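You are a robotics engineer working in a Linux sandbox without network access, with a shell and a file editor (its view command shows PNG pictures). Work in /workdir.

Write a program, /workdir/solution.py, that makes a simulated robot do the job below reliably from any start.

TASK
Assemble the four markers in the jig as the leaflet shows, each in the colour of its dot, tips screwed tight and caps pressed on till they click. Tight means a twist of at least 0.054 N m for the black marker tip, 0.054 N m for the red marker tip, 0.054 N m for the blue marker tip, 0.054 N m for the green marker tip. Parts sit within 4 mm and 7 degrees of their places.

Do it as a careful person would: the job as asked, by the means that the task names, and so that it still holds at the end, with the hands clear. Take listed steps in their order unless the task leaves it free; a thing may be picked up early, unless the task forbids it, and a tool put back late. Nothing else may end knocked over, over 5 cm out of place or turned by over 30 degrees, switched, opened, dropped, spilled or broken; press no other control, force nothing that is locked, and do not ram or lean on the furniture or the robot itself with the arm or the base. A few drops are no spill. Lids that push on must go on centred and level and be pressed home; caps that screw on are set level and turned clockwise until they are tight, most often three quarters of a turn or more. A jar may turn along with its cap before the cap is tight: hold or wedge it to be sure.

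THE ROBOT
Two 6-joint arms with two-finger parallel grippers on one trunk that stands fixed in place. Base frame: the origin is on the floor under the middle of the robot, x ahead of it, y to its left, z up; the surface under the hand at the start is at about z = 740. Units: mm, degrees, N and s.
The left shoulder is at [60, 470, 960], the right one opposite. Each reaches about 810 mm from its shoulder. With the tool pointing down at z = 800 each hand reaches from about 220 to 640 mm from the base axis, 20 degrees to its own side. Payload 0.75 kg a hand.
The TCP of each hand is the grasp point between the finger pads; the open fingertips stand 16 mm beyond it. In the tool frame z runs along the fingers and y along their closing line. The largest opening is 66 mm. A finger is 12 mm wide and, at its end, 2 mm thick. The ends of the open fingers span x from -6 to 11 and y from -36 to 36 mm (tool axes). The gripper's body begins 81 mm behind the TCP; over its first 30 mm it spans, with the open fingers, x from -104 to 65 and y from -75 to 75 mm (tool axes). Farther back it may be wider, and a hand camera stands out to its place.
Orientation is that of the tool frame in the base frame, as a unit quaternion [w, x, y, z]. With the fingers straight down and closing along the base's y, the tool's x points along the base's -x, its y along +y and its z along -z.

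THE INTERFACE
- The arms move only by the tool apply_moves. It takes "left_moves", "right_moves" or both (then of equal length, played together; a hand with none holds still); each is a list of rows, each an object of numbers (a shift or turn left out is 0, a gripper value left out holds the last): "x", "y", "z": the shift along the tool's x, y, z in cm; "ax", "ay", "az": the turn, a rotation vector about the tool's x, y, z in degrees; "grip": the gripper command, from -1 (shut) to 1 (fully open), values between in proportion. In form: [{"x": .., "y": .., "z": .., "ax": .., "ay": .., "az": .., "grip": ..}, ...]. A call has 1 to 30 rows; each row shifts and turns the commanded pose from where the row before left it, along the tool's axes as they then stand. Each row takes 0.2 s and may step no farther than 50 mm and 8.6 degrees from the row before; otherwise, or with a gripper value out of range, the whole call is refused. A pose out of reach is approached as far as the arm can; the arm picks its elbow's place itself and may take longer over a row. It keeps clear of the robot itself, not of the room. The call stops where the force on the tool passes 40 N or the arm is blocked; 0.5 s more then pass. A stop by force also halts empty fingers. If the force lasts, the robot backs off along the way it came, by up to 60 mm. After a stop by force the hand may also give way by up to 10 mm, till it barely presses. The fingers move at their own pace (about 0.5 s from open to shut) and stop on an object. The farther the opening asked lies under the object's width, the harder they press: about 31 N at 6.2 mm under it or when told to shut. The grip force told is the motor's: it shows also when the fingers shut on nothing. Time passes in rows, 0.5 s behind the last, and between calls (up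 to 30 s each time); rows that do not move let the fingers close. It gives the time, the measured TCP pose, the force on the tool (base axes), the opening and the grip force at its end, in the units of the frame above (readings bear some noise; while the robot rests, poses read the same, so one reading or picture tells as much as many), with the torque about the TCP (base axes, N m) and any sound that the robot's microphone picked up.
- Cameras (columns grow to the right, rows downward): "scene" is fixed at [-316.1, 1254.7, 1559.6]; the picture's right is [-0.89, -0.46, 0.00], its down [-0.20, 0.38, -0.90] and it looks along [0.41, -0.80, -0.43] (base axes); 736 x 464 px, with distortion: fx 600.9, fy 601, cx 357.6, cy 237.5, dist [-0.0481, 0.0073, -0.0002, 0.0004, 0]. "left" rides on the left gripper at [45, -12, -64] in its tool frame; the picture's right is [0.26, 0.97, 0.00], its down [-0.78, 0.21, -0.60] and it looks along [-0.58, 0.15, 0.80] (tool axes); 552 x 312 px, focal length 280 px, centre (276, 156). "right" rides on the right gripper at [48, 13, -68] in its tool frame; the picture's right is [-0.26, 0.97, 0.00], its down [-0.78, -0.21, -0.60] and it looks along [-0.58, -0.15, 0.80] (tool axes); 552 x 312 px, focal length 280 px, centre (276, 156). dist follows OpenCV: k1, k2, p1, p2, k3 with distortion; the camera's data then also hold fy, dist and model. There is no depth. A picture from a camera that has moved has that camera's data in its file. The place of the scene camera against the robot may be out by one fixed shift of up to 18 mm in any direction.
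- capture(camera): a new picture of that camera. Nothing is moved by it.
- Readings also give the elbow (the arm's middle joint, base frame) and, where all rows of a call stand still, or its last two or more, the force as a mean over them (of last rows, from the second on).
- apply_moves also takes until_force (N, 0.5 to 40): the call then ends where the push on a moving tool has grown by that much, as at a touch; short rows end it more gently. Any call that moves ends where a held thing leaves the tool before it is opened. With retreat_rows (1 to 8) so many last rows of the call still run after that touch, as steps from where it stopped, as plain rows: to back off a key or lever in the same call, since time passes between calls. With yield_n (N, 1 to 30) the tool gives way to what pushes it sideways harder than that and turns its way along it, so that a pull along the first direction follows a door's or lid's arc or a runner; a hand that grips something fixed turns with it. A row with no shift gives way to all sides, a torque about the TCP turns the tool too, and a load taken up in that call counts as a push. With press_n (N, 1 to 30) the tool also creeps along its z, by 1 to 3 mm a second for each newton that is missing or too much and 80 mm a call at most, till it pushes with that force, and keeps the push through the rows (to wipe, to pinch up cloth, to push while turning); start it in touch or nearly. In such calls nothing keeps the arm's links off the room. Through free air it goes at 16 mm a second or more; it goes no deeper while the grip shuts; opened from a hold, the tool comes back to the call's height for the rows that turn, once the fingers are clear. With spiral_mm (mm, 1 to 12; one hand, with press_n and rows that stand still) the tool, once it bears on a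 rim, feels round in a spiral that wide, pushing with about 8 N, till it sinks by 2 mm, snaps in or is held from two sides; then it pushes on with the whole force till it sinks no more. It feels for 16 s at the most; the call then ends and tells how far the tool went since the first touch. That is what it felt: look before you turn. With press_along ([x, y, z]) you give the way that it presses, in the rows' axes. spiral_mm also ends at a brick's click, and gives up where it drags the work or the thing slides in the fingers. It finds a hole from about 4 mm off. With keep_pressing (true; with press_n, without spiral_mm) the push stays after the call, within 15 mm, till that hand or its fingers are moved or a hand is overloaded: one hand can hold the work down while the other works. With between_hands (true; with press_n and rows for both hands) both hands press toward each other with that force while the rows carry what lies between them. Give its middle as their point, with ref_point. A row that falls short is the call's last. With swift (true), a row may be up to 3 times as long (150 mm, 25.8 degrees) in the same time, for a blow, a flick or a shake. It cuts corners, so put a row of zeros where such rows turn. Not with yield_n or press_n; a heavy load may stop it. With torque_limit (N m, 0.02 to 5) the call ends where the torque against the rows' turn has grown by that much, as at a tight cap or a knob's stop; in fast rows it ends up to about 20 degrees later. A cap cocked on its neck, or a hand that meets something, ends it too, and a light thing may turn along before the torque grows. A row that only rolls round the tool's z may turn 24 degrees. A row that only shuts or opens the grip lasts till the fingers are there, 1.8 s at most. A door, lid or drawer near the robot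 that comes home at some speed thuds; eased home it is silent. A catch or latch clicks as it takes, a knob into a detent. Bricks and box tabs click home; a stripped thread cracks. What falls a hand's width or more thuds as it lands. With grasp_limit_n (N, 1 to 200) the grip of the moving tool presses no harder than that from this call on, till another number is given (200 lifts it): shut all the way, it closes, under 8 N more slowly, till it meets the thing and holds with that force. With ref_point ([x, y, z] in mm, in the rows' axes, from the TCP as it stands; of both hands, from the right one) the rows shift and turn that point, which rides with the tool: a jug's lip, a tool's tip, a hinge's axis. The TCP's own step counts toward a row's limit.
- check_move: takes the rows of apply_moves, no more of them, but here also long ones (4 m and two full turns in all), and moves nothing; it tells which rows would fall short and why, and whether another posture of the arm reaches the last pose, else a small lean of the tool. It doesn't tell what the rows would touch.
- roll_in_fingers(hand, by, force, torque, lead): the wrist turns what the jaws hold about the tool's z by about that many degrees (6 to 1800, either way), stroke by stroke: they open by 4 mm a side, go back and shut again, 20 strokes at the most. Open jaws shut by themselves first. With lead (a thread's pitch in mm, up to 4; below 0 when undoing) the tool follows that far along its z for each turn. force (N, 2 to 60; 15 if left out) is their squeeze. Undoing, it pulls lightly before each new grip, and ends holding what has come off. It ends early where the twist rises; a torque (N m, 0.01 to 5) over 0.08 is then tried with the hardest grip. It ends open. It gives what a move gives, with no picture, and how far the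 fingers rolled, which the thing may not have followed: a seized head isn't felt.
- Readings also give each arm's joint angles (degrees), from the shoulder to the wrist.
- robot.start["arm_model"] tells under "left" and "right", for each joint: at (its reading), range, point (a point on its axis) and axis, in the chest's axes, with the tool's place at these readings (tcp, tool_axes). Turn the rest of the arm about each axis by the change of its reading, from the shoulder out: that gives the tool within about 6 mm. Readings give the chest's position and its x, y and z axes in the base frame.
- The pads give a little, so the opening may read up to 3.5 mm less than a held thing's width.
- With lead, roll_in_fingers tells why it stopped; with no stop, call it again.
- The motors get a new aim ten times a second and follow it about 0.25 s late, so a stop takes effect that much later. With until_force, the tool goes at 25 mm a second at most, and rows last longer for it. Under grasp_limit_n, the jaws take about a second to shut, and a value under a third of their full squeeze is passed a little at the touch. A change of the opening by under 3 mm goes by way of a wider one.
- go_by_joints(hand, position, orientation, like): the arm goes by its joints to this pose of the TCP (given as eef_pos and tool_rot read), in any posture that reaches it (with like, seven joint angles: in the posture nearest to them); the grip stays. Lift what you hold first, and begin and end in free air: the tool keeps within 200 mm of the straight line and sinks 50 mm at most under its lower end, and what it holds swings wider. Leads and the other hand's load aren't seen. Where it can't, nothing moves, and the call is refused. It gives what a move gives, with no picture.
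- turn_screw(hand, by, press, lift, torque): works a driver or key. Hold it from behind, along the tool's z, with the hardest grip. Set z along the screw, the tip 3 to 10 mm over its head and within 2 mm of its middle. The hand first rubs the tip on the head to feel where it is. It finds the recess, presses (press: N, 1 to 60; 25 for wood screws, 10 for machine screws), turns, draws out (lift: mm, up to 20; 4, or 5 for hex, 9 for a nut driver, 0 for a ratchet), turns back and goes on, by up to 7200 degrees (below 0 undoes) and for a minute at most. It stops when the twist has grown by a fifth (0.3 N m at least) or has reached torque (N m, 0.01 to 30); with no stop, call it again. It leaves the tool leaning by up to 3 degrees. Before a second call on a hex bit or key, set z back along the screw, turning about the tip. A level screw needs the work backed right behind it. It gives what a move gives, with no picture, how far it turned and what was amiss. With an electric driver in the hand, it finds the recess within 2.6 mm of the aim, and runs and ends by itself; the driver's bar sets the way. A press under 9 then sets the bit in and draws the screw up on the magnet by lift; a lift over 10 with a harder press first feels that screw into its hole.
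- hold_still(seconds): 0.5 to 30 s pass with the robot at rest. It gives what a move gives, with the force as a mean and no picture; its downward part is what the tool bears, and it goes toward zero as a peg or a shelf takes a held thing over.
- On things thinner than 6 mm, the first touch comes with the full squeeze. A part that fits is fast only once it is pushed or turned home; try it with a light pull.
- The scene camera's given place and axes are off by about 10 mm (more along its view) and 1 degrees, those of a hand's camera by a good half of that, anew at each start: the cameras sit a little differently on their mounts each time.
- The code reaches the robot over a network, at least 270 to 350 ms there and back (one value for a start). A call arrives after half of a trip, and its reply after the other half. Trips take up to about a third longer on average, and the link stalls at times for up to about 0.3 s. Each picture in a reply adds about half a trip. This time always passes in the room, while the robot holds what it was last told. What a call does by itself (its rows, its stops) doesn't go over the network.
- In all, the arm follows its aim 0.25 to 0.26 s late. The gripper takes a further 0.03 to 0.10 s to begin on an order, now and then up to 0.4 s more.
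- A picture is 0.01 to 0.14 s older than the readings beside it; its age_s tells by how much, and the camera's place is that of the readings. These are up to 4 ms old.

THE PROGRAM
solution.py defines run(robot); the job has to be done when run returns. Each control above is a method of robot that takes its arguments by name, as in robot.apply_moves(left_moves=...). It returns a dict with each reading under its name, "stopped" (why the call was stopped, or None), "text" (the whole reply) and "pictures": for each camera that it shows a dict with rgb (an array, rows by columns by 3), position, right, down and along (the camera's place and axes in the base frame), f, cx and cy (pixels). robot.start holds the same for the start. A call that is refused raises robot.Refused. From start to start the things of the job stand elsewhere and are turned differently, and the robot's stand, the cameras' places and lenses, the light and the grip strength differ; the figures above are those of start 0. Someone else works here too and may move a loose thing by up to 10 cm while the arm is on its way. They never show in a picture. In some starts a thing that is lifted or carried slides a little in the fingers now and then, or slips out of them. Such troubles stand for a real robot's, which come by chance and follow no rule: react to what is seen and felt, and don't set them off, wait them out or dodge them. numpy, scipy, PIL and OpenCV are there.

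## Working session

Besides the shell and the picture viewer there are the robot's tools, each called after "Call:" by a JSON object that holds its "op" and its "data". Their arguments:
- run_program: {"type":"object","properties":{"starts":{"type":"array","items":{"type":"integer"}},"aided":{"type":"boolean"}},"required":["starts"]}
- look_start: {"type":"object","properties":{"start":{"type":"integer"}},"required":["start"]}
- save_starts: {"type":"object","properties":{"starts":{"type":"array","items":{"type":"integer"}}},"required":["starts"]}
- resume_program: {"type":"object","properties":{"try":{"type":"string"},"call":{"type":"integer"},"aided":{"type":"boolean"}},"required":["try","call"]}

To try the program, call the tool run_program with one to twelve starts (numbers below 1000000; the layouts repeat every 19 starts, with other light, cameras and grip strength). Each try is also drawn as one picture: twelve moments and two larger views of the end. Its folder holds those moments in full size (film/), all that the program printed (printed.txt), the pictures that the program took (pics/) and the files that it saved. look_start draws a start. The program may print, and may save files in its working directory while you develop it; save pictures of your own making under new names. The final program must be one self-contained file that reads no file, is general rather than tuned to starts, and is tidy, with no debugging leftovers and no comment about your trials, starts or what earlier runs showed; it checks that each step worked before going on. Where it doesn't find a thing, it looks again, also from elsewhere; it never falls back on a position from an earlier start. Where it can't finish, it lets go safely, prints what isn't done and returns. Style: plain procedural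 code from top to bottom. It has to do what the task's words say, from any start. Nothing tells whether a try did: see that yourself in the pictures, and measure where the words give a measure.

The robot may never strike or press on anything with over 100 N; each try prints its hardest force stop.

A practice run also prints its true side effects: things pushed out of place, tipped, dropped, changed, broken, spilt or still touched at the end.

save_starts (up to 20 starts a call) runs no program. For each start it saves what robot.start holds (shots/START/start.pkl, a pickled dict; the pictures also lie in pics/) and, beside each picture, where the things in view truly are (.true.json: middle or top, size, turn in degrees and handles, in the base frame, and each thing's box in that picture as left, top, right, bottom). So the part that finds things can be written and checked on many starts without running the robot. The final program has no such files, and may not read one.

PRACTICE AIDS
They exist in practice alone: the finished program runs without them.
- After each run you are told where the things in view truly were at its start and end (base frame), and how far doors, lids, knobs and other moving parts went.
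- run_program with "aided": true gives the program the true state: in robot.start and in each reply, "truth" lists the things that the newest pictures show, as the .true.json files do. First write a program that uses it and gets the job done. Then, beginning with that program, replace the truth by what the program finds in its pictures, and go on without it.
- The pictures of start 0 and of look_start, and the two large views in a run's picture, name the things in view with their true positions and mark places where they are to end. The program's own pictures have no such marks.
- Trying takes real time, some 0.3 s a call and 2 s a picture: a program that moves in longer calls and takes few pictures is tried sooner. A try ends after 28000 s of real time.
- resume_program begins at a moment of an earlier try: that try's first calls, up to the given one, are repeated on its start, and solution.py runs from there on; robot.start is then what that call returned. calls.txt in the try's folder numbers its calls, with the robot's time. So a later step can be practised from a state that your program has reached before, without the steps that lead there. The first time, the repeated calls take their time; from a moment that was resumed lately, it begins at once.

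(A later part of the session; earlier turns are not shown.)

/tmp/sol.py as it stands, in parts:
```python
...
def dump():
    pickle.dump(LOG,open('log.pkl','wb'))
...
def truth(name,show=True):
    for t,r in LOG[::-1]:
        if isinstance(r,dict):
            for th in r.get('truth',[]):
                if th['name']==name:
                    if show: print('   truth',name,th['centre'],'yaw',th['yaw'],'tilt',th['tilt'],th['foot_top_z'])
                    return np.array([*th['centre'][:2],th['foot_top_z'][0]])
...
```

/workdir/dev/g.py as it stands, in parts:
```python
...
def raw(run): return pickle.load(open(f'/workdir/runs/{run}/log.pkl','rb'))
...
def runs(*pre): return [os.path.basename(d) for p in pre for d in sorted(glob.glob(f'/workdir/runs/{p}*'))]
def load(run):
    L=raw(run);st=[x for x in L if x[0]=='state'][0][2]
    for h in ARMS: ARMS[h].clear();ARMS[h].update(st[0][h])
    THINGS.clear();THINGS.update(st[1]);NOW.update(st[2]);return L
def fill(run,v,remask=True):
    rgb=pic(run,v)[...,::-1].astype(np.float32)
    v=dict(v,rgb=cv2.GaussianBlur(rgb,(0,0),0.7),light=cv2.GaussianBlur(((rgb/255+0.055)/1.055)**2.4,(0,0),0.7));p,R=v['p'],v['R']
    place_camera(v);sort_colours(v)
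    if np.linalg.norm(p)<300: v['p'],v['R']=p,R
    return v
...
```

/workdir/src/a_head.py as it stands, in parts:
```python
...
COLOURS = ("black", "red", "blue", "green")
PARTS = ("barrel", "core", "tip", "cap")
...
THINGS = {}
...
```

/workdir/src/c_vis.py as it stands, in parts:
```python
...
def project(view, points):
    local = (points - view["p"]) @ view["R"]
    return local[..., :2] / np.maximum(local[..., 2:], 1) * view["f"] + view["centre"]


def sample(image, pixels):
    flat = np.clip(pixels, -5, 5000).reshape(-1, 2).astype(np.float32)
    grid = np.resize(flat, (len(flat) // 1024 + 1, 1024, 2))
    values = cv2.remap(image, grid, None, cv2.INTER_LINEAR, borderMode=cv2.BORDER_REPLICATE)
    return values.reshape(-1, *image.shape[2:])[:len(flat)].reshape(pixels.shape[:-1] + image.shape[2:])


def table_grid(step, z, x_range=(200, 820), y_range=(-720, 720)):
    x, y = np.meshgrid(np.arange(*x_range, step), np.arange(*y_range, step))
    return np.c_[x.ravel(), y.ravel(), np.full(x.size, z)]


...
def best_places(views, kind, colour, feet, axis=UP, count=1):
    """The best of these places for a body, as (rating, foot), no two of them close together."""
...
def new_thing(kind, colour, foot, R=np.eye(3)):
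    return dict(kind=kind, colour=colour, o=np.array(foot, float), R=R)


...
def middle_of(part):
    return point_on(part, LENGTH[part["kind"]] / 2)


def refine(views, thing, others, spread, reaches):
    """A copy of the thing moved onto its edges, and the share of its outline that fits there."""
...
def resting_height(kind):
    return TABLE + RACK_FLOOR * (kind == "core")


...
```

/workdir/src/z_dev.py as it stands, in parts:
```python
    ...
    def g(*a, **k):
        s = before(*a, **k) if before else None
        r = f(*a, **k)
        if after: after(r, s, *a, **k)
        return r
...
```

Call:
{"op": "run_program", "data": {"starts": [76,77,78,79,80,81,82,83,84,85,86,87], "aided": true}}

```text
start 76: the program ran to its end; ended at 1448 s after 697 calls; force stops 0; side effects: none; picture: runs/026_start76/film.png
truly, at the start (base frame, mm): marker jig middle [450.0, -90.0, 761.0], turned -90.0 degrees; black band barrel middle [356.0, -70.0, 779.0], turned 86.0 degrees; black ink core middle [484.0, 281.0, 789.0], turned -86.0 degrees; red band barrel middle [382.0, 86.0, 779.0], turned 1.0 degrees; red ink core middle [492.0, 178.0, 789.0], turned -86.0 degrees; blue band barrel middle [279.0, 263.0, 779.0], turned 127.0 degrees; blue ink core middle [480.0, 333.0, 789.0], turned -86.0 degrees; green band barrel middle [264.0, -3.0, 779.0], turned 76.0 degrees; green ink core middle [488.0, 229.0, 789.0], turned -86.0 degrees; black marker tip middle [565.0, -388.0, 766.0], turned 168.0 degrees; black marker cap middle [692.0, -356.0, 760.0], turned 82.0 degrees; red marker tip middle [473.0, -611.0, 766.0], turned -5.0 degrees; red marker cap middle [281.0, -102.0, 760.0], turned 175.0 degrees; blue marker tip middle [358.0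, -489.0, 766.0], turned -109.0 degrees; blue marker cap middle [619.0, -388.0, 760.0], turned -121.0 degrees; green marker tip middle [544.0, -294.0, 766.0], turned 41.0 degrees
truly, at the end (base frame, mm): marker jig middle [450.0, -90.0, 761.0], turned -90.0 degrees; black band barrel middle [450.0, 22.0, 795.0], turned 148.0 degrees; red band barrel middle [450.0, -52.0, 795.0], turned -136.0 degrees; red ink core middle [450.0, -52.0, 803.0], turned 139.0 degrees; blue band barrel middle [450.0, -128.0, 795.0], turned -48.0 degrees; green band barrel middle [450.0, -203.0, 795.0], turned -73.0 degrees; black marker tip middle [450.0, 22.0, 860.0], turned 69.0 degrees; black marker cap middle [450.0, 23.0, 875.0], turned 114.0 degrees; red marker tip middle [450.0, -52.0, 860.0], turned 101.0 degrees; red marker cap middle [450.0, -52.0, 875.0], turned 146.0 degrees; blue marker tip middle [450.0, -128.0, 860.0], turned -22.0 degrees; blue marker cap middle [450.0, -128.0, 875.0], turned -91.0 degrees; green marker tip middle [450.0, -203.0, 860.0], turned 118.0 degrees; green marker cap middle [450.0, -203.0, 875.0], turned 152.0 degrees; tip rack middle [450.0, -395.0, 749.0], turned -90.0 degrees; barrel rack middle [454.0, 254.0, 749.0], turned -85.0 degrees

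start 77: the program ran to its end; ended at 1309 s after 644 calls; force stops 0; side effects: none; picture: runs/026_start77/film.png
truly, at the start (base frame, mm): marker jig middle [450.0, 60.0, 761.0], turned -90.0 degrees; black band barrel middle [313.0, 74.0, 779.0], turned -101.0 degrees; black ink core middle [500.0, 403.0, 789.0], turned -92.0 degrees; red band barrel middle [573.0, 210.0, 779.0], turned -141.0 degrees; red ink core middle [496.0, 299.0, 789.0], turned -92.0 degrees; blue band barrel middle [380.0, 567.0, 779.0], turned 114.0 degrees; blue ink core middle [502.0, 455.0, 789.0], turned -92.0 degrees; green band barrel middle [297.0, 364.0, 779.0], turned -132.0 degrees; green ink core middle [498.0, 351.0, 789.0], turned -92.0 degrees; black marker tip middle [570.0, -435.0, 766.0], turned -149.0 degrees; black marker cap middle [362.0, -231.0, 760.0], turned 99.0 degrees; red marker tip middle [374.0, -26.0, 766.0], turned 52.0 degrees; red marker cap middle [501.0, -411.0, 760.0], turned -131.0 degrees; blue marker tip middle [347.0, -123.0, 766.0], turned 39.0 degrees; blue marker cap middle [585.0, -349.0, 760.0], turned -34.0 degrees; green marker tip middle [319.0, 27.0, 766.0], turned 69.0 degrees
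truly, at the end (base frame, mm): marker jig middle [450.0, 60.0, 761.0], turned -90.0 degrees; black band barrel middle [450.0, 173.0, 795.0], turned 126.0 degrees; red band barrel middle [450.0, 98.0, 795.0], turned 73.0 degrees; blue band barrel middle [450.0, 22.0, 795.0], turned -91.0 degrees; green band barrel middle [450.0, -53.0, 795.0], turned 77.0 degrees; black marker tip middle [450.0, 173.0, 860.0], turned 10.0 degrees; black marker cap middle [450.0, 173.0, 875.0], turned 175.0 degrees; red marker tip middle [450.0, 98.0, 860.0], turned -20.0 degrees; red marker cap middle [450.0, 98.0, 875.0], turned -29.0 degrees; blue marker tip middle [450.0, 22.0, 860.0], turned 73.0 degrees; blue marker cap middle [450.0, 22.0, 875.0], turned -3.0 degrees; green marker tip middle [450.0, -53.0, 860.0], turned 100.0 degrees; green marker cap middle [450.0, -53.0, 875.0], turned -117.0 degrees; barrel rack middle [464.0, 379.0, 749.0], turned -92.0 degrees; tip rack middle [450.0, -245.0, 749.0], turned -90.0 degrees

start 78: the program ran to its end; ended at 1244 s after 636 calls; force stops 0; side effects: none; picture: runs/026_start78/film.png
truly, at the start (base frame, mm): marker jig middle [443.0, 121.0, 761.0], turned 12.0 degrees; black band barrel middle [644.0, 319.0, 779.0], turned -119.0 degrees; black ink core middle [450.0, 359.0, 789.0], turned -88.0 degrees; red band barrel middle [655.0, 179.0, 779.0], turned -6.0 degrees; red ink core middle [453.0, 256.0, 789.0], turned -88.0 degrees; blue band barrel middle [649.0, 479.0, 779.0], turned 54.0 degrees; blue ink core middle [448.0, 411.0, 789.0], turned -88.0 degrees; green band barrel middle [544.0, 322.0, 779.0], turned -136.0 degrees; green ink core middle [452.0, 308.0, 789.0], turned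 -88.0 degrees; black marker tip middle [587.0, -421.0, 766.0], turned 28.0 degrees; black marker cap middle [607.0, -30.0, 760.0], turned -56.0 degrees; red marker tip middle [713.0, -304.0, 766.0], turned -172.0 degrees; red marker cap middle [344.0, -125.0, 760.0], turned 161.0 degrees; blue marker tip middle [332.0, -288.0, 766.0], turned -146.0 degrees; blue marker cap middle [469.0, 12.0, 760.0], turned -36.0 degrees; green marker tip middle [625.0, -243.0, 766.0], turned -151.0 degrees
truly, at the end (base frame, mm): marker jig middle [443.0, 121.0, 761.0], turned 12.0 degrees; black band barrel middle [333.0, 97.0, 795.0], turned 48.0 degrees; red band barrel middle [406.0, 114.0, 795.0], turned -166.0 degrees; blue band barrel middle [479.0, 129.0, 795.0], turned -135.0 degrees; green band barrel middle [553.0, 145.0, 795.0], turned 47.0 degrees; black marker tip middle [333.0, 97.0, 860.0], turned 121.0 degrees; black marker cap middle [333.0, 97.0, 875.0], turned -42.0 degrees; red marker tip middle [406.0, 114.0, 860.0], turned -94.0 degrees; red marker cap middle [406.0, 114.0, 875.0], turned 177.0 degrees; blue marker tip middle [479.0, 129.0, 860.0], turned -78.0 degrees; blue marker cap middle [479.0, 129.0, 875.0], turned -53.0 degrees; green marker tip middle [553.0, 145.0, 860.0], turned -60.0 degrees; green marker cap middle [553.0, 145.0, 875.0], turned -124.0 degrees; barrel rack middle [417.0, 333.0, 749.0], turned -87.0 degrees; tip rack middle [500.0, -245.0, 749.0], turned -90.0 degrees

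start 79: the program ran to its end; ended at 1310 s after 644 calls; force stops 0; side effects: none; picture: runs/026_start79/film.png
truly, at the start (base frame, mm): marker jig middle [450.0, 10.0, 761.0], turned -90.0 degrees; black band barrel middle [591.0, 342.0, 779.0], turned 47.0 degrees; black ink core middle [433.0, 349.0, 789.0], turned -94.0 degrees; red band barrel middle [476.0, 374.0, 779.0], turned -110.0 degrees; red ink core middle [427.0, 245.0, 789.0], turned -94.0 degrees; blue band barrel middle [348.0, 178.0, 779.0], turned 29.0 degrees; blue ink core middle [436.0, 401.0, 789.0], turned -94.0 degrees; green band barrel middle [581.0, 281.0, 779.0], turned -43.0 degrees; green ink core middle [430.0, 297.0, 789.0], turned -94.0 degrees; black marker tip middle [551.0, -379.0, 766.0], turned 30.0 degrees; black marker cap middle [536.0, 37.0, 760.0], turned 141.0 degrees; red marker tip middle [283.0, -275.0, 766.0], turned 48.0 degrees; red marker cap middle [509.0, -425.0, 760.0], turned -19.0 degrees; blue marker tip middle [300.0, -326.0, 766.0], turned 117.0 degrees; blue marker cap middle [286.0, -216.0, 760.0], turned -20.0 degrees; green marker tip middle [350.0, -170.0, 766.0], turned 40.0 degrees
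truly, at the end (base frame, mm): marker jig middle [450.0, 10.0, 761.0], turned -90.0 degrees; black band barrel middle [450.0, 122.0, 795.0], turned -98.0 degrees; red band barrel middle [450.0, 47.0, 795.0], turned 93.0 degrees; blue band barrel middle [450.0, -28.0, 795.0], turned -110.0 degrees; green band barrel middle [450.0, -103.0, 795.0], turned 135.0 degrees; black marker tip middle [450.0, 122.0, 860.0], turned 157.0 degrees; black marker cap middle [450.0, 122.0, 875.0], turned 142.0 degrees; red marker tip middle [450.0, 47.0, 860.0], turned -82.0 degrees; red marker cap middle [450.0, 47.0, 875.0], turned 86.0 degrees; blue marker tip middle [450.0, -28.0, 860.0], turned 141.0 degrees; blue marker cap middle [450.0, -28.0, 875.0], turned -21.0 degrees; green marker tip middle [450.0, -103.0, 860.0], turned 69.0 degrees; green marker cap middle [450.0, -103.0, 875.0], turned 59.0 degrees; barrel rack middle [399.0, 325.0, 749.0], turned -94.0 degrees; tip rack middle [450.0, -295.0, 749.0], turned -90.0 degrees

start 80: the program ran to its end; ended at 1340 s after 675 calls; force stops 0; side effects: none; picture: runs/026_start80/film.png
truly, at the start (base frame, mm): marker jig middle [507.0, 83.0, 761.0], turned 111.0 degrees; black band barrel middle [619.0, 359.0, 779.0], turned -19.0 degrees; black ink core middle [506.0, 418.0, 789.0], turned -90.0 degrees; red band barrel middle [593.0, 434.0, 779.0], turned -86.0 degrees; red ink core middle [506.0, 314.0, 789.0], turned -90.0 degrees; blue band barrel middle [345.0, 341.0, 779.0], turned -32.0 degrees; blue ink core middle [506.0, 470.0, 789.0], turned -90.0 degrees; green band barrel middle [651.0, 433.0, 779.0], turned 38.0 degrees; green ink core middle [506.0, 366.0, 789.0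], turned -90.0 degrees; black marker tip middle [644.0, -333.0, 766.0], turned 87.0 degrees; black marker cap middle [639.0, -30.0, 760.0], turned -53.0 degrees; red marker tip middle [657.0, -386.0, 766.0], turned -86.0 degrees; red marker cap middle [662.0, -170.0, 760.0], turned -55.0 degrees; blue marker tip middle [358.0, -50.0, 766.0], turned -130.0 degrees; blue marker cap middle [327.0, -222.0, 760.0], turned -177.0 degrees; green marker tip middle [348.0, 64.0, 766.0], turned 64.0 degrees
truly, at the end (base frame, mm): marker jig middle [507.0, 83.0, 761.0], turned 111.0 degrees; black band barrel middle [547.0, -23.0, 795.0], turned -160.0 degrees; red band barrel middle [520.0, 48.0, 795.0], turned 90.0 degrees; blue band barrel middle [493.0, 118.0, 795.0], turned 179.0 degrees; green band barrel middle [466.0, 188.0, 795.0], turned -126.0 degrees; black marker tip middle [547.0, -23.0, 860.0], turned -175.0 degrees; black marker cap middle [547.0, -23.0, 875.0], turned -65.0 degrees; red marker tip middle [520.0, 48.0, 860.0], turned 13.0 degrees; red marker cap middle [520.0, 48.0, 875.0], turned -31.0 degrees; blue marker tip middle [493.0, 118.0, 860.0], turned -74.0 degrees; blue marker cap middle [493.0, 118.0, 875.0], turned -150.0 degrees; green marker tip middle [466.0, 188.0, 860.0], turned 138.0 degrees; green marker cap middle [466.0, 188.0, 875.0], turned -92.0 degrees; barrel rack middle [474.0, 392.0, 749.0], turned -90.0 degrees; tip rack middle [500.0, -245.0, 749.0], turned -90.0 degrees

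start 81: the program ran to its end; ended at 1490 s after 735 calls; force stops 0; side effects: none; picture: runs/026_start81/film.png
truly, at the start (base frame, mm): marker jig middle [500.0, 10.0, 761.0], turned -90.0 degrees; black band barrel middle [571.0, 270.0, 779.0], turned -170.0 degrees; black ink core middle [409.0, 260.0, 789.0], turned -93.0 degrees; red band barrel middle [556.0, 496.0, 779.0], turned 16.0 degrees; red ink core middle [403.0, 156.0, 789.0], turned -93.0 degrees; blue band barrel middle [588.0, 378.0, 779.0], turned -158.0 degrees; blue ink core middle [412.0, 312.0, 789.0], turned -93.0 degrees; green band barrel middle [556.0, 451.0, 779.0], turned 79.0 degrees; green ink core middle [406.0, 208.0, 789.0], turned -93.0 degrees; black marker tip middle [683.0, -333.0, 766.0], turned -72.0 degrees; black marker cap middle [380.0, -183.0, 760.0], turned 20.0 degrees; red marker tip middle [401.0, -234.0, 766.0], turned -146.0 degrees; red marker cap middle [378.0, -111.0, 760.0], turned 126.0 degrees; blue marker tip middle [645.0, -417.0, 766.0], turned -82.0 degrees; blue marker cap middle [618.0, -101.0, 760.0], turned -36.0 degrees; green marker tip middle [416.0, 18.0, 766.0], turned -63.0 degrees
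truly, at the end (base frame, mm): marker jig middle [500.0, 10.0, 761.0], turned -90.0 degrees; black band barrel middle [499.0, 123.0, 795.0], turned 34.0 degrees; red band barrel middle [500.0, 48.0, 795.0], turned 112.0 degrees; blue band barrel middle [501.0, -27.0, 795.0], turned 29.0 degrees; green band barrel middle [500.0, -103.0, 795.0], turned -124.0 degrees; black marker tip middle [499.0, 123.0, 860.0], turned 43.0 degrees; black marker cap middle [499.0, 123.0, 875.0], turned 48.0 degrees; red marker tip middle [500.0, 48.0, 860.0], turned -126.0 degrees; red marker cap middle [500.0, 48.0, 875.0], turned 142.0 degrees; blue marker tip middle [501.0, -27.0, 860.0], turned -1.0 degrees; blue marker cap middle [501.0, -27.0, 875.0], turned -23.0 degrees; green marker tip middle [500.0, -103.0, 860.0], turned -26.0 degrees; green marker cap middle [500.0, -103.0, 875.0], turned 1.0 degrees; barrel rack middle [375.0, 238.0, 749.0], turned -93.0 degrees; tip rack middle [500.0, -295.0, 749.0], turned -90.0 degrees

start 82: the program ran to its end; ended at 1342 s after 660 calls; force stops 0; side effects: none; picture: runs/026_start82/film.png
truly, at the start (base frame, mm): marker jig middle [450.0, -40.0, 761.0], turned -90.0 degrees; black band barrel middle [434.0, 383.0, 779.0], turned -56.0 degrees; black ink core middle [566.0, 299.0, 789.0], turned -92.0 degrees; red band barrel middle [411.0, 164.0, 779.0], turned -76.0 degrees; red ink core middle [562.0, 195.0, 789.0], turned -92.0 degrees; blue band barrel middle [333.0, 262.0, 779.0], turned 22.0 degrees; blue ink core middle [568.0, 351.0, 789.0], turned -92.0 degrees; green band barrel middle [562.0, -67.0, 779.0], turned 75.0 degrees; green ink core middle [564.0, 247.0, 789.0],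 turned -92.0 degrees; black marker tip middle [545.0, -248.0, 766.0], turned -172.0 degrees; black marker cap middle [709.0, -297.0, 760.0], turned -91.0 degrees; red marker tip middle [337.0, -536.0, 766.0], turned -21.0 degrees; red marker cap middle [348.0, -236.0, 760.0], turned -94.0 degrees; blue marker tip middle [309.0, -373.0, 766.0], turned -73.0 degrees; blue marker cap middle [542.0, -14.0, 760.0], turned 11.0 degrees; green marker tip middle [324.0, -67.0, 766.0], turned -116.0 degrees
truly, at the end (base frame, mm): marker jig middle [450.0, -40.0, 761.0], turned -90.0 degrees; black band barrel middle [450.0, 72.0, 795.0], turned 128.0 degrees; red band barrel middle [450.0, -3.0, 795.0], turned 131.0 degrees; blue band barrel middle [450.0, -78.0, 795.0], turned -160.0 degrees; green band barrel middle [450.0, -153.0, 795.0], turned -71.0 degrees; black marker tip middle [450.0, 72.0, 860.0], turned -92.0 degrees; black marker cap middle [450.0, 72.0, 875.0], turned -46.0 degrees; red marker tip middle [450.0, -3.0, 860.0], turned 35.0 degrees; red marker cap middle [450.0, -3.0, 875.0], turned -79.0 degrees; blue marker tip middle [450.0, -78.0, 860.0], turned -2.0 degrees; blue marker cap middle [450.0, -78.0, 875.0], turned -49.0 degrees; green marker tip middle [450.0, -153.0, 860.0], turned -93.0 degrees; green marker cap middle [450.0, -153.0, 875.0], turned -113.0 degrees; tip rack middle [450.0, -345.0, 749.0], turned -90.0 degrees; barrel rack middle [534.0, 275.0, 749.0], turned -92.0 degrees

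start 83: the program ran to its end; ended at 1395 s after 709 calls; force stops 0; side effects: none; picture: runs/026_start83/film.png
truly, at the start (base frame, mm): marker jig middle [429.0, 33.0, 761.0], turned -87.0 degrees; black band barrel middle [609.0, 32.0, 779.0], turned -104.0 degrees; black ink core middle [621.0, 374.0, 789.0], turned -92.0 degrees; red band barrel middle [458.0, 361.0, 779.0], turned 37.0 degrees; red ink core middle [617.0, 270.0, 789.0], turned -92.0 degrees; blue band barrel middle [399.0, 386.0, 779.0], turned -52.0 degrees; blue ink core middle [623.0, 426.0, 789.0], turned -92.0 degrees; green band barrel middle [491.0, 284.0, 779.0], turned 91.0 degrees; green ink core middle [619.0, 322.0, 789.0], turned -92.0 degrees; black marker tip middle [600.0, -72.0, 766.0], turned 78.0 degrees; black marker cap middle [393.0, -359.0, 760.0], turned 132.0 degrees; red marker tip middle [599.0, -207.0, 766.0], turned 124.0 degrees; red marker cap middle [646.0, -152.0, 760.0], turned 111.0 degrees; blue marker tip middle [347.0, -308.0, 766.0], turned 86.0 degrees; blue marker cap middle [620.0, -363.0, 760.0], turned 42.0 degrees; green marker tip middle [667.0, -404.0, 766.0], turned -171.0 degrees
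truly, at the end (base frame, mm): marker jig middle [429.0, 33.0, 761.0], turned -87.0 degrees; black band barrel middle [422.0, 146.0, 795.0], turned -77.0 degrees; red band barrel middle [427.0, 71.0, 795.0], turned -147.0 degrees; blue band barrel middle [431.0, -4.0, 795.0], turned -86.0 degrees; green band barrel middle [435.0, -79.0, 795.0], turned -101.0 degrees; black marker tip middle [422.0, 146.0, 860.0], turned -16.0 degrees; black marker cap middle [422.0, 146.0, 875.0], turned -154.0 degrees; red marker tip middle [427.0, 71.0, 860.0], turned -163.0 degrees; red marker cap middle [427.0, 71.0, 875.0], turned 139.0 degrees; blue marker tip middle [431.0, -4.0, 860.0], turned -55.0 degrees; blue marker cap middle [431.0, -4.0, 875.0], turned 87.0 degrees; green marker tip middle [435.0, -79.0, 860.0], turned -92.0 degrees; tip rack middle [500.0, -295.0, 749.0], turned -90.0 degrees; barrel rack middle [589.0, 350.0, 749.0], turned -92.0 degrees

start 84: the program ran to its end; ended at 1302 s after 647 calls; force stops 0; side effects: none; picture: runs/026_start84/film.png
truly, at the start (base frame, mm): marker jig middle [450.0, -40.0, 761.0], turned -90.0 degrees; black band barrel middle [599.0, 211.0, 779.0], turned 121.0 degrees; black ink core middle [426.0, 266.0, 789.0], turned -110.0 degrees; red band barrel middle [520.0, 174.0, 779.0], turned -118.0 degrees; red ink core middle [391.0, 169.0, 789.0], turned -110.0 degrees; blue band barrel middle [609.0, 383.0, 779.0], turned 176.0 degrees; blue ink core middle [444.0, 315.0, 789.0], turned -110.0 degrees; green band barrel middle [554.0, 300.0, 779.0], turned 149.0 degrees; green ink core middle [408.0, 217.0, 789.0], turned -110.0 degrees; black marker tip middle [342.0, -92.0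, 766.0], turned 139.0 degrees; black marker cap middle [343.0, -142.0, 760.0], turned -66.0 degrees; red marker tip middle [559.0, -474.0, 766.0], turned 75.0 degrees; red marker cap middle [296.0, -426.0, 760.0], turned -103.0 degrees; blue marker tip middle [324.0, -49.0, 766.0], turned 13.0 degrees; blue marker cap middle [331.0, -247.0, 760.0], turned 106.0 degrees; green marker tip middle [581.0, -14.0, 766.0], turned 28.0 degrees
truly, at the end (base frame, mm): marker jig middle [450.0, -40.0, 761.0], turned -90.0 degrees; black band barrel middle [450.0, 73.0, 795.0], turned -11.0 degrees; red band barrel middle [451.0, -3.0, 795.0], turned 93.0 degrees; blue band barrel middle [450.0, -78.0, 795.0], turned -6.0 degrees; green band barrel middle [450.0, -153.0, 795.0], turned -53.0 degrees; black marker tip middle [450.0, 73.0, 860.0], turned -143.0 degrees; black marker cap middle [450.0, 73.0, 875.0], turned -54.0 degrees; red marker tip middle [451.0, -3.0, 860.0], turned 164.0 degrees; red marker cap middle [451.0, -3.0, 875.0], turned -132.0 degrees; blue marker tip middle [450.0, -78.0, 860.0], turned 41.0 degrees; blue marker cap middle [450.0, -78.0, 875.0], turned 106.0 degrees; green marker tip middle [450.0, -153.0, 860.0], turned 36.0 degrees; green marker cap middle [450.0, -153.0, 875.0], turned 146.0 degrees; tip rack middle [450.0, -345.0, 749.0], turned -90.0 degrees; barrel rack middle [388.0, 253.0, 749.0], turned -110.0 degrees

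start 85: the program ran to its end; ended at 1493 s after 711 calls; force stops 0; side effects: none; picture: runs/026_start85/film.png
truly, at the start (base frame, mm): marker jig middle [500.0, 60.0, 761.0], turned -90.0 degrees; black band barrel middle [396.0, 88.0, 779.0], turned -44.0 degrees; black ink core middle [497.0, 373.0, 789.0], turned -94.0 degrees; red band barrel middle [670.0, 268.0, 779.0], turned 75.0 degrees; red ink core middle [491.0, 269.0, 789.0], turned -94.0 degrees; blue band barrel middle [583.0, 328.0, 779.0], turned 55.0 degrees; blue ink core middle [501.0, 425.0, 789.0], turned -94.0 degrees; green band barrel middle [429.0, 561.0, 779.0], turned -13.0 degrees; green ink core middle [494.0, 321.0, 789.0], turned -94.0 degrees; black marker tip middle [357.0, -392.0, 766.0], turned 31.0 degrees; black marker cap middle [614.0, -223.0, 760.0], turned 134.0 degrees; red marker tip middle [617.0, -310.0, 766.0], turned -153.0 degrees; red marker cap middle [348.0, -72.0, 760.0], turned -147.0 degrees; blue marker tip middle [702.0, -365.0, 766.0], turned 149.0 degrees; blue marker cap middle [642.0, 74.0, 760.0], turned 6.0 degrees; green marker tip middle [368.0, -135.0, 766.0], turned 85.0 degrees
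truly, at the end (base frame, mm): marker jig middle [500.0, 60.0, 761.0], turned -90.0 degrees; black band barrel middle [499.0, 172.0, 795.0], turned -176.0 degrees; red band barrel middle [500.0, 97.0, 795.0], turned -90.0 degrees; blue band barrel middle [500.0, 23.0, 795.0], turned -120.0 degrees; green band barrel middle [500.0, -53.0, 795.0], turned 116.0 degrees; black marker tip middle [499.0, 172.0, 860.0], turned 140.0 degrees; black marker cap middle [499.0, 172.0, 875.0], turned -165.0 degrees; red marker tip middle [500.0, 97.0, 860.0], turned -48.0 degrees; red marker cap middle [500.0, 97.0, 875.0], turned -132.0 degrees; blue marker tip middle [500.0, 23.0, 860.0], turned -132.0 degrees; blue marker cap middle [500.0, 23.0, 875.0], turned 5.0 degrees; green marker tip middle [500.0, -53.0, 860.0], turned 124.0 degrees; green marker cap middle [500.0, -53.0, 875.0], turned -19.0 degrees; barrel rack middle [465.0, 349.0, 749.0], turned -93.0 degrees; tip rack middle [500.0, -245.0, 749.0], turned -90.0 degrees

start 86: the program ran to its end; ended at 370 s after 162 calls; force stops 0; side effects: none; picture: runs/026_start86/film.png
truly, at the start (base frame, mm): marker jig middle [522.0, -34.0, 761.0], turned 10.0 degrees; black band barrel middle [311.0, 173.0, 779.0], turned -13.0 degrees; black ink core middle [498.0, 245.0, 789.0], turned -90.0 degrees; red band barrel middle [666.0, 257.0, 779.0], turned 154.0 degrees; red ink core middle [498.0, 141.0, 789.0], turned -90.0 degrees; blue band barrel middle [573.0, 252.0, 779.0], turned 35.0 degrees; blue ink core middle [497.0, 297.0, 789.0], turned -90.0 degrees; green band barrel middle [372.0, 101.0, 779.0], turned -158.0 degrees; green ink core middle [498.0, 193.0, 789.0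], turned -90.0 degrees; black marker tip middle [325.0, -412.0, 766.0], turned 164.0 degrees; black marker cap middle [374.0, -315.0, 760.0], turned 28.0 degrees; red marker tip middle [627.0, -304.0, 766.0], turned 104.0 degrees; red marker cap middle [467.0, -235.0, 760.0], turned -163.0 degrees; blue marker tip middle [538.0, -533.0, 766.0], turned -166.0 degrees; blue marker cap middle [544.0, -139.0, 760.0], turned 1.0 degrees; green marker tip middle [530.0, -225.0, 766.0], turned -77.0 degrees
truly, at the end (base frame, mm): marker jig middle [522.0, -34.0, 761.0], turned 10.0 degrees; black band barrel middle [311.0, 173.0, 779.0], turned -13.0 degrees; black ink core middle [498.0, 245.0, 789.0], turned -90.0 degrees; red band barrel middle [485.0, -40.0, 795.0], turned 123.0 degrees; red ink core middle [498.0, 141.0, 789.0], turned -90.0 degrees; blue band barrel middle [559.0, -28.0, 795.0], turned 51.0 degrees; blue ink core middle [497.0, 297.0, 789.0], turned -90.0 degrees; green band barrel middle [633.0, -15.0, 795.0], turned 174.0 degrees; green ink core middle [498.0, 193.0, 789.0], turned -90.0 degrees; black marker tip middle [325.0, -412.0, 766.0], turned 164.0 degrees; black marker cap middle [374.0, -315.0, 760.0], turned 28.0 degrees; red marker tip middle [627.0, -304.0, 766.0], turned 104.0 degrees; red marker cap middle [467.0, -235.0, 760.0], turned -163.0 degrees; blue marker tip middle [538.0, -533.0, 766.0], turned -166.0 degrees; blue marker cap middle [544.0, -139.0, 760.0], turned 1.0 degrees; green marker tip middle [530.0, -225.0, 766.0], turned -77.0 degrees
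TypeError: can't multiply sequence by non-int of type 'numpy.bool'

start 87: the program ran to its end; ended at 1880 s after 897 calls; force stops 0; side effects: none; picture: runs/026_start87/film.png
truly, at the start (base frame, mm): marker jig middle [542.0, -33.0, 761.0], turned -100.0 degrees; black band barrel middle [398.0, -40.0, 779.0], turned 139.0 degrees; black ink core middle [516.0, 280.0, 789.0], turned -91.0 degrees; red band barrel middle [395.0, 400.0, 779.0], turned -91.0 degrees; red ink core middle [514.0, 176.0, 789.0], turned -91.0 degrees; blue band barrel middle [440.0, 100.0, 779.0], turned -112.0 degrees; blue ink core middle [516.0, 332.0, 789.0], turned -91.0 degrees; green band barrel middle [633.0, 240.0, 779.0], turned -144.0 degrees; green ink core middle [515.0, 228.0, 789.0], turned -91.0 degrees; black marker tip middle [383.0, -447.0, 766.0], turned -144.0 degrees; black marker cap middle [651.0, -203.0, 760.0], turned 40.0 degrees; red marker tip middle [659.0, -370.0, 766.0], turned 52.0 degrees; red marker cap middle [361.0, -131.0, 760.0], turned -48.0 degrees; blue marker tip middle [596.0, -299.0, 766.0], turned 138.0 degrees; blue marker cap middle [510.0, -512.0, 760.0], turned 85.0 degrees; green marker tip middle [512.0, -221.0, 766.0], turned 48.0 degrees
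truly, at the end (base frame, mm): marker jig middle [542.0, -33.0, 761.0], turned -100.0 degrees; black band barrel middle [561.0, 78.0, 795.0], turned 6.0 degrees; red band barrel middle [548.0, 4.0, 795.0], turned 124.0 degrees; blue band barrel middle [535.0, -70.0, 795.0], turned -127.0 degrees; green band barrel middle [522.0, -144.0, 795.0], turned 2.0 degrees; black marker tip middle [561.0, 78.0, 860.0], turned -37.0 degrees; black marker cap middle [561.0, 78.0, 875.0], turned 86.0 degrees; red marker tip middle [548.0, 4.0, 860.0], turned 125.0 degrees; red marker cap middle [548.0, 4.0, 875.0], turned -32.0 degrees; blue marker tip middle [535.0, -70.0, 860.0], turned 5.0 degrees; green marker tip middle [522.0, -144.0, 860.0], turned 30.0 degrees; green marker cap middle [522.0, -144.0, 875.0], turned 135.0 degrees; tip rack middle [500.0, -345.0, 749.0], turned -90.0 degrees; barrel rack middle [484.0, 254.0, 749.0], turned -90.0 degrees
```

```bash
cd /workdir && python3 dev/s.py 026 14 | cut -c1-175; tail -32 runs/026_start86/out.txt | grep -v '^    \|^  File' | cut -c1-170; grep -A30 "ADVANCE black-barrel" runs/026_start86/out.txt | head -20 | cut -c1-170
```

```text
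026_start76 calls/t 696 1442.7 cpu 42 adv 24 snaps 4 rel 899 900 899 900 misses 0 settle 0.9 minq 0.73 sight green-core@292 
       43 102.4 inspect green-barrel [695.0 -224.6 740.0] -> False mid [695.0 -224.6 779.0] axis [-0.0 -0.0 1.0] False T [264, -3] z740 y76 t0
       87 210.8 inspect green-barrel [256.0 0.0 740.0] -> True mid [257.6 -0.3 780.8] axis [0.0 0.0 1.0] False T [264, -3] z740 y76 t0
026_start77 calls/t 643 1303.9 cpu 34 adv 23 snaps 4 rel 900 900 900 901 misses 0 settle 1.1 minq 0.71 sight red-barrel@382 
026_start78 calls/t 635 1238.4 cpu 33 adv 22 snaps 4 rel 900 900 900 900 misses 3 settle 1.0 minq 0.66 sight black-core@211 
026_start79 calls/t 643 1304.5 cpu 34 adv 23 snaps 4 rel 900 901 899 900 misses 4 settle 0.8 minq 0.73 sight red-barrel@201 
       79 171.1 enter left blue-barrel <h-45 t20> ([2.1 -2.0 -0.8] [2.8 -2.9 -1.7] [2.2 -3.4 -1.4]) -> False
026_start80 calls/t 674 1335.3 cpu 42 adv 23 snaps 4 rel 900 901 900 900 misses 0 settle 0.9 minq 0.68 sight red-barrel@164 
026_start81 calls/t 734 1485.1 cpu 38 adv 25 snaps 4 rel 900 901 900 900 misses 0 settle 1.0 minq 0.73 sight red-barrel@163 
026_start82 calls/t 659 1336.3 cpu 34 adv 23 snaps 4 rel 900 900 901 900 misses 4 settle 0.9 minq 0.69 sight red-barrel@171 
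       143 295.1 enter right green-barrel <h45 t25> ([2.9 2.4 -1.4] [2.3 2.3 -1.7] [2.9 2.8 -1.2]) -> False
026_start83 calls/t 708 1389.8 cpu 37 adv 24 snaps 4 rel 899 899 901 900 misses 1 settle 1.0 minq 0.68 sight red-barrel@83 
       133 266.1 held blue-core True q1.00 [19.7 0.1 85.0] d [0.9 0.1 5.5] dpitch 0.1 mid [424.4 50.7 895.0] T [420, 45] z852 y-122 t1
       591 1146.9 sight blue-cap False q0.00 [625.2 -356.2 740.0] d [0.0 0.0 0.0] T [600, -418] z740 y41 t0 
       592 1150.0 pick right blue-cap <h15 t15> -> False
       607 1193.0 inspect blue-cap [625.2 -356.2 740.0] -> True mid [606.1 -412.4 761.8] axis [0.0 0.0 1.0] False T [600, -418] z740 y41 t0
026_start84 calls/t 646 1296.5 cpu 36 adv 25 snaps 4 rel 900 900 900 899 misses 1 settle 0.9 minq 0.72 sight green-barrel@114 
       542 1084.9 sight red-cap False q0.00 [292.8 -429.3 740.0] d [0.0 0.0 0.0] T [259, -377] z740 y-103 t0 
       543 1087.7 pick right red-cap <h45 t15> -> False
       558 1130.0 inspect red-cap [292.8 -429.3 740.0] -> True mid [256.3 -379.2 760.4] axis [0.0 0.0 1.0] False T [259, -377] z740 y-103 t0
026_start85 calls/t 710 1487.6 cpu 36 adv 25 snaps 4 rel 899 901 900 901 misses 0 settle 1.0 minq 0.73 sight black-core@228 
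026_start86 calls/t 126 288.5 cpu 56 adv 6 snaps 0 rel misses 2 settle 0.9 minq 0.59 sight black-barrel@115 TypeError: can't multiply sequence by non-int of type 'numpy.bool'
       39 94.2 sight black-barrel False q0.41 [472.2 -40.1 740.0] d [0.0 0.0 0.0] T [311, 173] z740 y-13 t0 
       40 97.4 pick right black-barrel <h45 t10> -> False
       112 256.1 inspect black-barrel [472.2 -40.1 740.0] -> True mid [479.1 -37.1 767.7] axis [0.0 0.0 1.0] False T [311, 173] z740 y-13 t0
       118 271.8 sight black-barrel False q0.41 [479.7 -40.0 729.1] d [0.0 0.0 0.0] T [311, 173] z740 y-13 t0 
       119 275.1 pick right black-barrel <h-0 t15> -> False
       126 288.5 inspect black-barrel [479.7 -40.0 729.1] -> False mid [479.7 -40.0 768.1] axis [0.0 0.0 1.0] False T [311, 173] z740 y-13 t0
      TypeError: can't multiply sequence by non-int of type 'numpy.bool'
026_start87 calls/t 896 1874.8 cpu 60 adv 28 snaps 4 rel 900 900 899 900 misses 2 settle 1.3 minq 0.7 sight black-barrel@205 
       770 1590.3 sight red-cap False q0.00 [364.1 -127.8 740.0] d [0.0 0.0 0.0] T [392, -87] z740 y-48 t0 
       771 1593.4 pick left red-cap <h-60 t35> -> False
       787 1642.7 inspect red-cap [364.1 -127.8 740.0] -> True mid [395.3 -84.0 759.5] axis [0.0 0.0 1.0] False T [392, -87] z740 y-48 t0
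 112  256.1  plan_move black-barrel -> (right <h-0 t15> <h45 t15> black-barrel)
 115  267.3   sight black-barrel True q0.59 [479.7 -40.0 729.1] d [0.6 -2.8 0.4] T [311, 173] z740 y-13 t0 
 116  269.5   settle True 1 [-1.3 1.1 1.5]
 117  271.8   settle True 1 [0.3 -0.5 -0.2]
 118  271.8   sight black-barrel False q0.41 [479.7 -40.0 729.1] d [0.0 0.0 0.0] T [311, 173] z740 y-13 t0 
 119  275.1  pick right black-barrel <h-0 t15> -> False
 119  275.1 ADVANCE black-barrel
 126  288.5  inspect black-barrel [479.7 -40.0 729.1] -> False mid [479.7 -40.0 768.1] axis [0.0 0.0 1.0] False T [311, 173] z740 y-13 t0
 126  288.5  look_around
Traceback (most recent call last):
TypeError: can't multiply sequence by non-int of type 'numpy.bool'

cpu 56
 104  234.3 ADVANCE black-barrel
 112  256.1  inspect black-barrel [472.2 -40.1 740.0] -> True mid [479.1 -37.1 767.7] axis [0.0 0.0 1.0] False T [311, 173] z740 y-13 t0
 112  256.1  find_again black-barrel -> True
 112  256.1 ADVANCE black-barrel
 112  256.1  plan_move black-barrel -> (right <h-0 t15> <h45 t15> black-barrel)
 115  267.3   sight black-barrel True q0.59 [479.7 -40.0 729.1] d [0.6 -2.8 0.4] T [311, 173] z740 y-13 t0 
 116  269.5   settle True 1 [-1.3 1.1 1.5]
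 117  271.8   settle True 1 [0.3 -0.5 -0.2]
 118  271.8   sight black-barrel False q0.41 [479.7 -40.0 729.1] d [0.0 0.0 0.0] T [311, 173] z740 y-13 t0 
 119  275.1  pick right black-barrel <h-0 t15> -> False
 119  275.1 ADVANCE black-barrel
 126  288.5  inspect black-barrel [479.7 -40.0 729.1] -> False mid [479.7 -40.0 768.1] axis [0.0 0.0 1.0] False T [311, 173] z740 y-13 t0
 126  288.5  look_around
Traceback (most recent call last):
  File "solution.py", line 1581, in run
    _run(wrap_robot(robot))
    ~~~~^^^^^^^^^^^^^^^^^^^
  File "solution.py", line 1481, in run
    assemble()
    ~~~~~~~~^^
```

```bash
cd /workdir && cat > dev/w3.py <<'E'
# survey margins: candidates per part with rating and fit quality
exec(open('/workdir/dev/g.py').read())
TRUTH=pickle.load(open('/workdir/dev/truth.pkl','rb'))
OUT={}
for run in runs(*sys.argv[2:]):
    if not os.path.exists(f'/workdir/runs/{run}/log.pkl'): continue
    L=load(run);V=[fill(run,x[2]) for x in L if x[0]=='view' and x[1]<40][:16]
    if len(V)<16: continue
    T=TRUTH[int(run.split('start')[1])%19];jig=THINGS['jig',None]
    for kind,colour in product(PARTS,COLOURS):
        t=[v for n,v in T.items() if n.startswith(colour) and n.endswith(kind)]
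        if not t: continue
        C=[]
        for r,f in best_places(V,kind,colour,table_grid(3,resting_height(kind)),count=3):
            th=new_thing(kind,colour,f);W=[v for v in V if sample(v['free'],project(v,middle_of(th))[None])[0]>.9]
            q=refine(W,th,[],[10,10,0,0,0,0],(4,2,1))[1] if W and r>.03 else 0
            loc=(f-jig['o'])@jig['R']
            C.append((r,q,f,np.hypot(*(f[:2]-t[0]['centre'][:2]))<22,abs(loc[0])<155 and abs(loc[1])<50,len(W)))
        OUT[run,kind,colour]=C
    raw.cache_clear()
pickle.dump(OUT,open(sys.argv[1],'wb'))
E
export OMP_NUM_THREADS=1; time (python3 dev/w3.py /tmp/a.pkl 021 024 & python3 dev/w3.py /tmp/b.pkl 025 026; wait)
python3 - <<'E'
import pickle,numpy as np
O={**pickle.load(open('/tmp/a.pkl','rb')),**pickle.load(open('/tmp/b.pkl','rb'))}
print(len(O))
for k,C in O.items():
    t=[c for c in C if c[3]];f=[c for c in C if not c[3]]
    if not t or t[0][0]<.4 or f and f[0][0]>.6*t[0][0]:
        print(*k,'TRUE',*(('%.2f q%.2f'%t[0][:2],t[0][2][:2],t[0][5]) if t else '-'),'FALSE',*['%.2f q%.2f %s %s n%d;'%(c[0],c[1],c[2][:2],'jig'*int(c[4]),c[5]) for c in f[:2]])
for kind in ('barrel','core','tip','cap'):
    print(kind,np.percentile([[c for c in C if c[3]][0][1] for k,C in O.items() if k[1]==kind and any(c[3] for c in C)],[0,2,10,50]).round(2),np.percentile([c[1] for k,C in O.items() if k[1]==kind for c in C if not c[3] and c[0]>.2 and not c[4]] or [0],[50,90,100]).round(2))
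E
```

```text
540
021_start28 tip green TRUE 0.74 q0.97 [ 365. -138.] 7 FALSE 0.45 q0.30 [431. 645.]  n2; 0.28 q0.42 [479. -63.] jig n8;
024_start39 barrel black TRUE 0.32 q0.85 [317.  72.] 8 FALSE 0.31 q0.34 [443. -54.] jig n8; 0.30 q0.34 [446. 168.] jig n9;
024_start39 tip blue TRUE 0.63 q0.98 [ 350. -126.] 6 FALSE 0.45 q0.32 [383. 660.]  n2; 0.41 q0.34 [422. 621.]  n2;
024_start47 tip green TRUE 0.81 q0.98 [ 365. -138.] 6 FALSE 0.76 q0.54 [434. 657.]  n1; 0.30 q0.24 [464. 585.]  n3;
024_start55 barrel red TRUE 0.40 q0.87 [581. 273.] 7 FALSE 0.17 q0.24 [356.  30.] jig n9; 0.13 q0.20 [ 626. -204.]  n7;
025_start57 barrel green TRUE 0.28 q0.88 [257.   0.] 3 FALSE 0.11 q0.39 [ 698. -222.]  n8; 0.09 q0.27 [ 395. -186.] jig n8;
025_start58 tip blue TRUE 0.64 q0.99 [ 347. -126.] 7 FALSE 0.76 q0.36 [383. 669.]  n3; 0.39 q0.40 [413. 693.]  n3;
025_start60 barrel blue TRUE 0.34 q0.90 [344. 177.] 8 FALSE 0.16 q0.25 [395. -33.]  n8; 0.13 q0.25 [ 284. -294.]  n4;
026_start76 barrel green TRUE 0.09 q0.90 [257.   0.] 3 FALSE 0.12 q0.37 [ 698. -222.]  n7; 0.09 q0.22 [ 392. -159.]  n7;
026_start76 tip blue TRUE 0.71 q1.00 [ 353. -489.] 4 FALSE 0.70 q0.24 [245. 300.]  n4; 0.30 q0.37 [ 422. -129.] jig n6;
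026_start77 tip blue TRUE 0.72 q0.98 [ 350. -126.] 10 FALSE 0.45 q0.40 [383. 657.]  n2; 0.31 q0.38 [431.  27.] jig n8;
026_start83 barrel black TRUE 0.75 q0.94 [611.  39.] 10 FALSE 0.45 q0.36 [428.   0.] jig n8; 0.28 q0.37 [419. 147.] jig n6;
026_start86 barrel black TRUE 0.29 q0.84 [308. 174.] 7 FALSE 0.28 q0.29 [473. -42.] jig n8; 0.25 q0.34 [404. -45.] jig n8;
barrel [0.8  0.83 0.86 0.91] [0.36 0.36 0.36]
core [0.73 0.75 0.81 0.85] [0.27 0.44 0.57]
tip [0.85 0.92 0.94 0.97] [0.23 0.43 0.64]
cap [0.91 0.93 0.98 1.  ] [0. 0. 0.]
real	1m38.684s
user	3m11.937s
sys	0m2.974s
```

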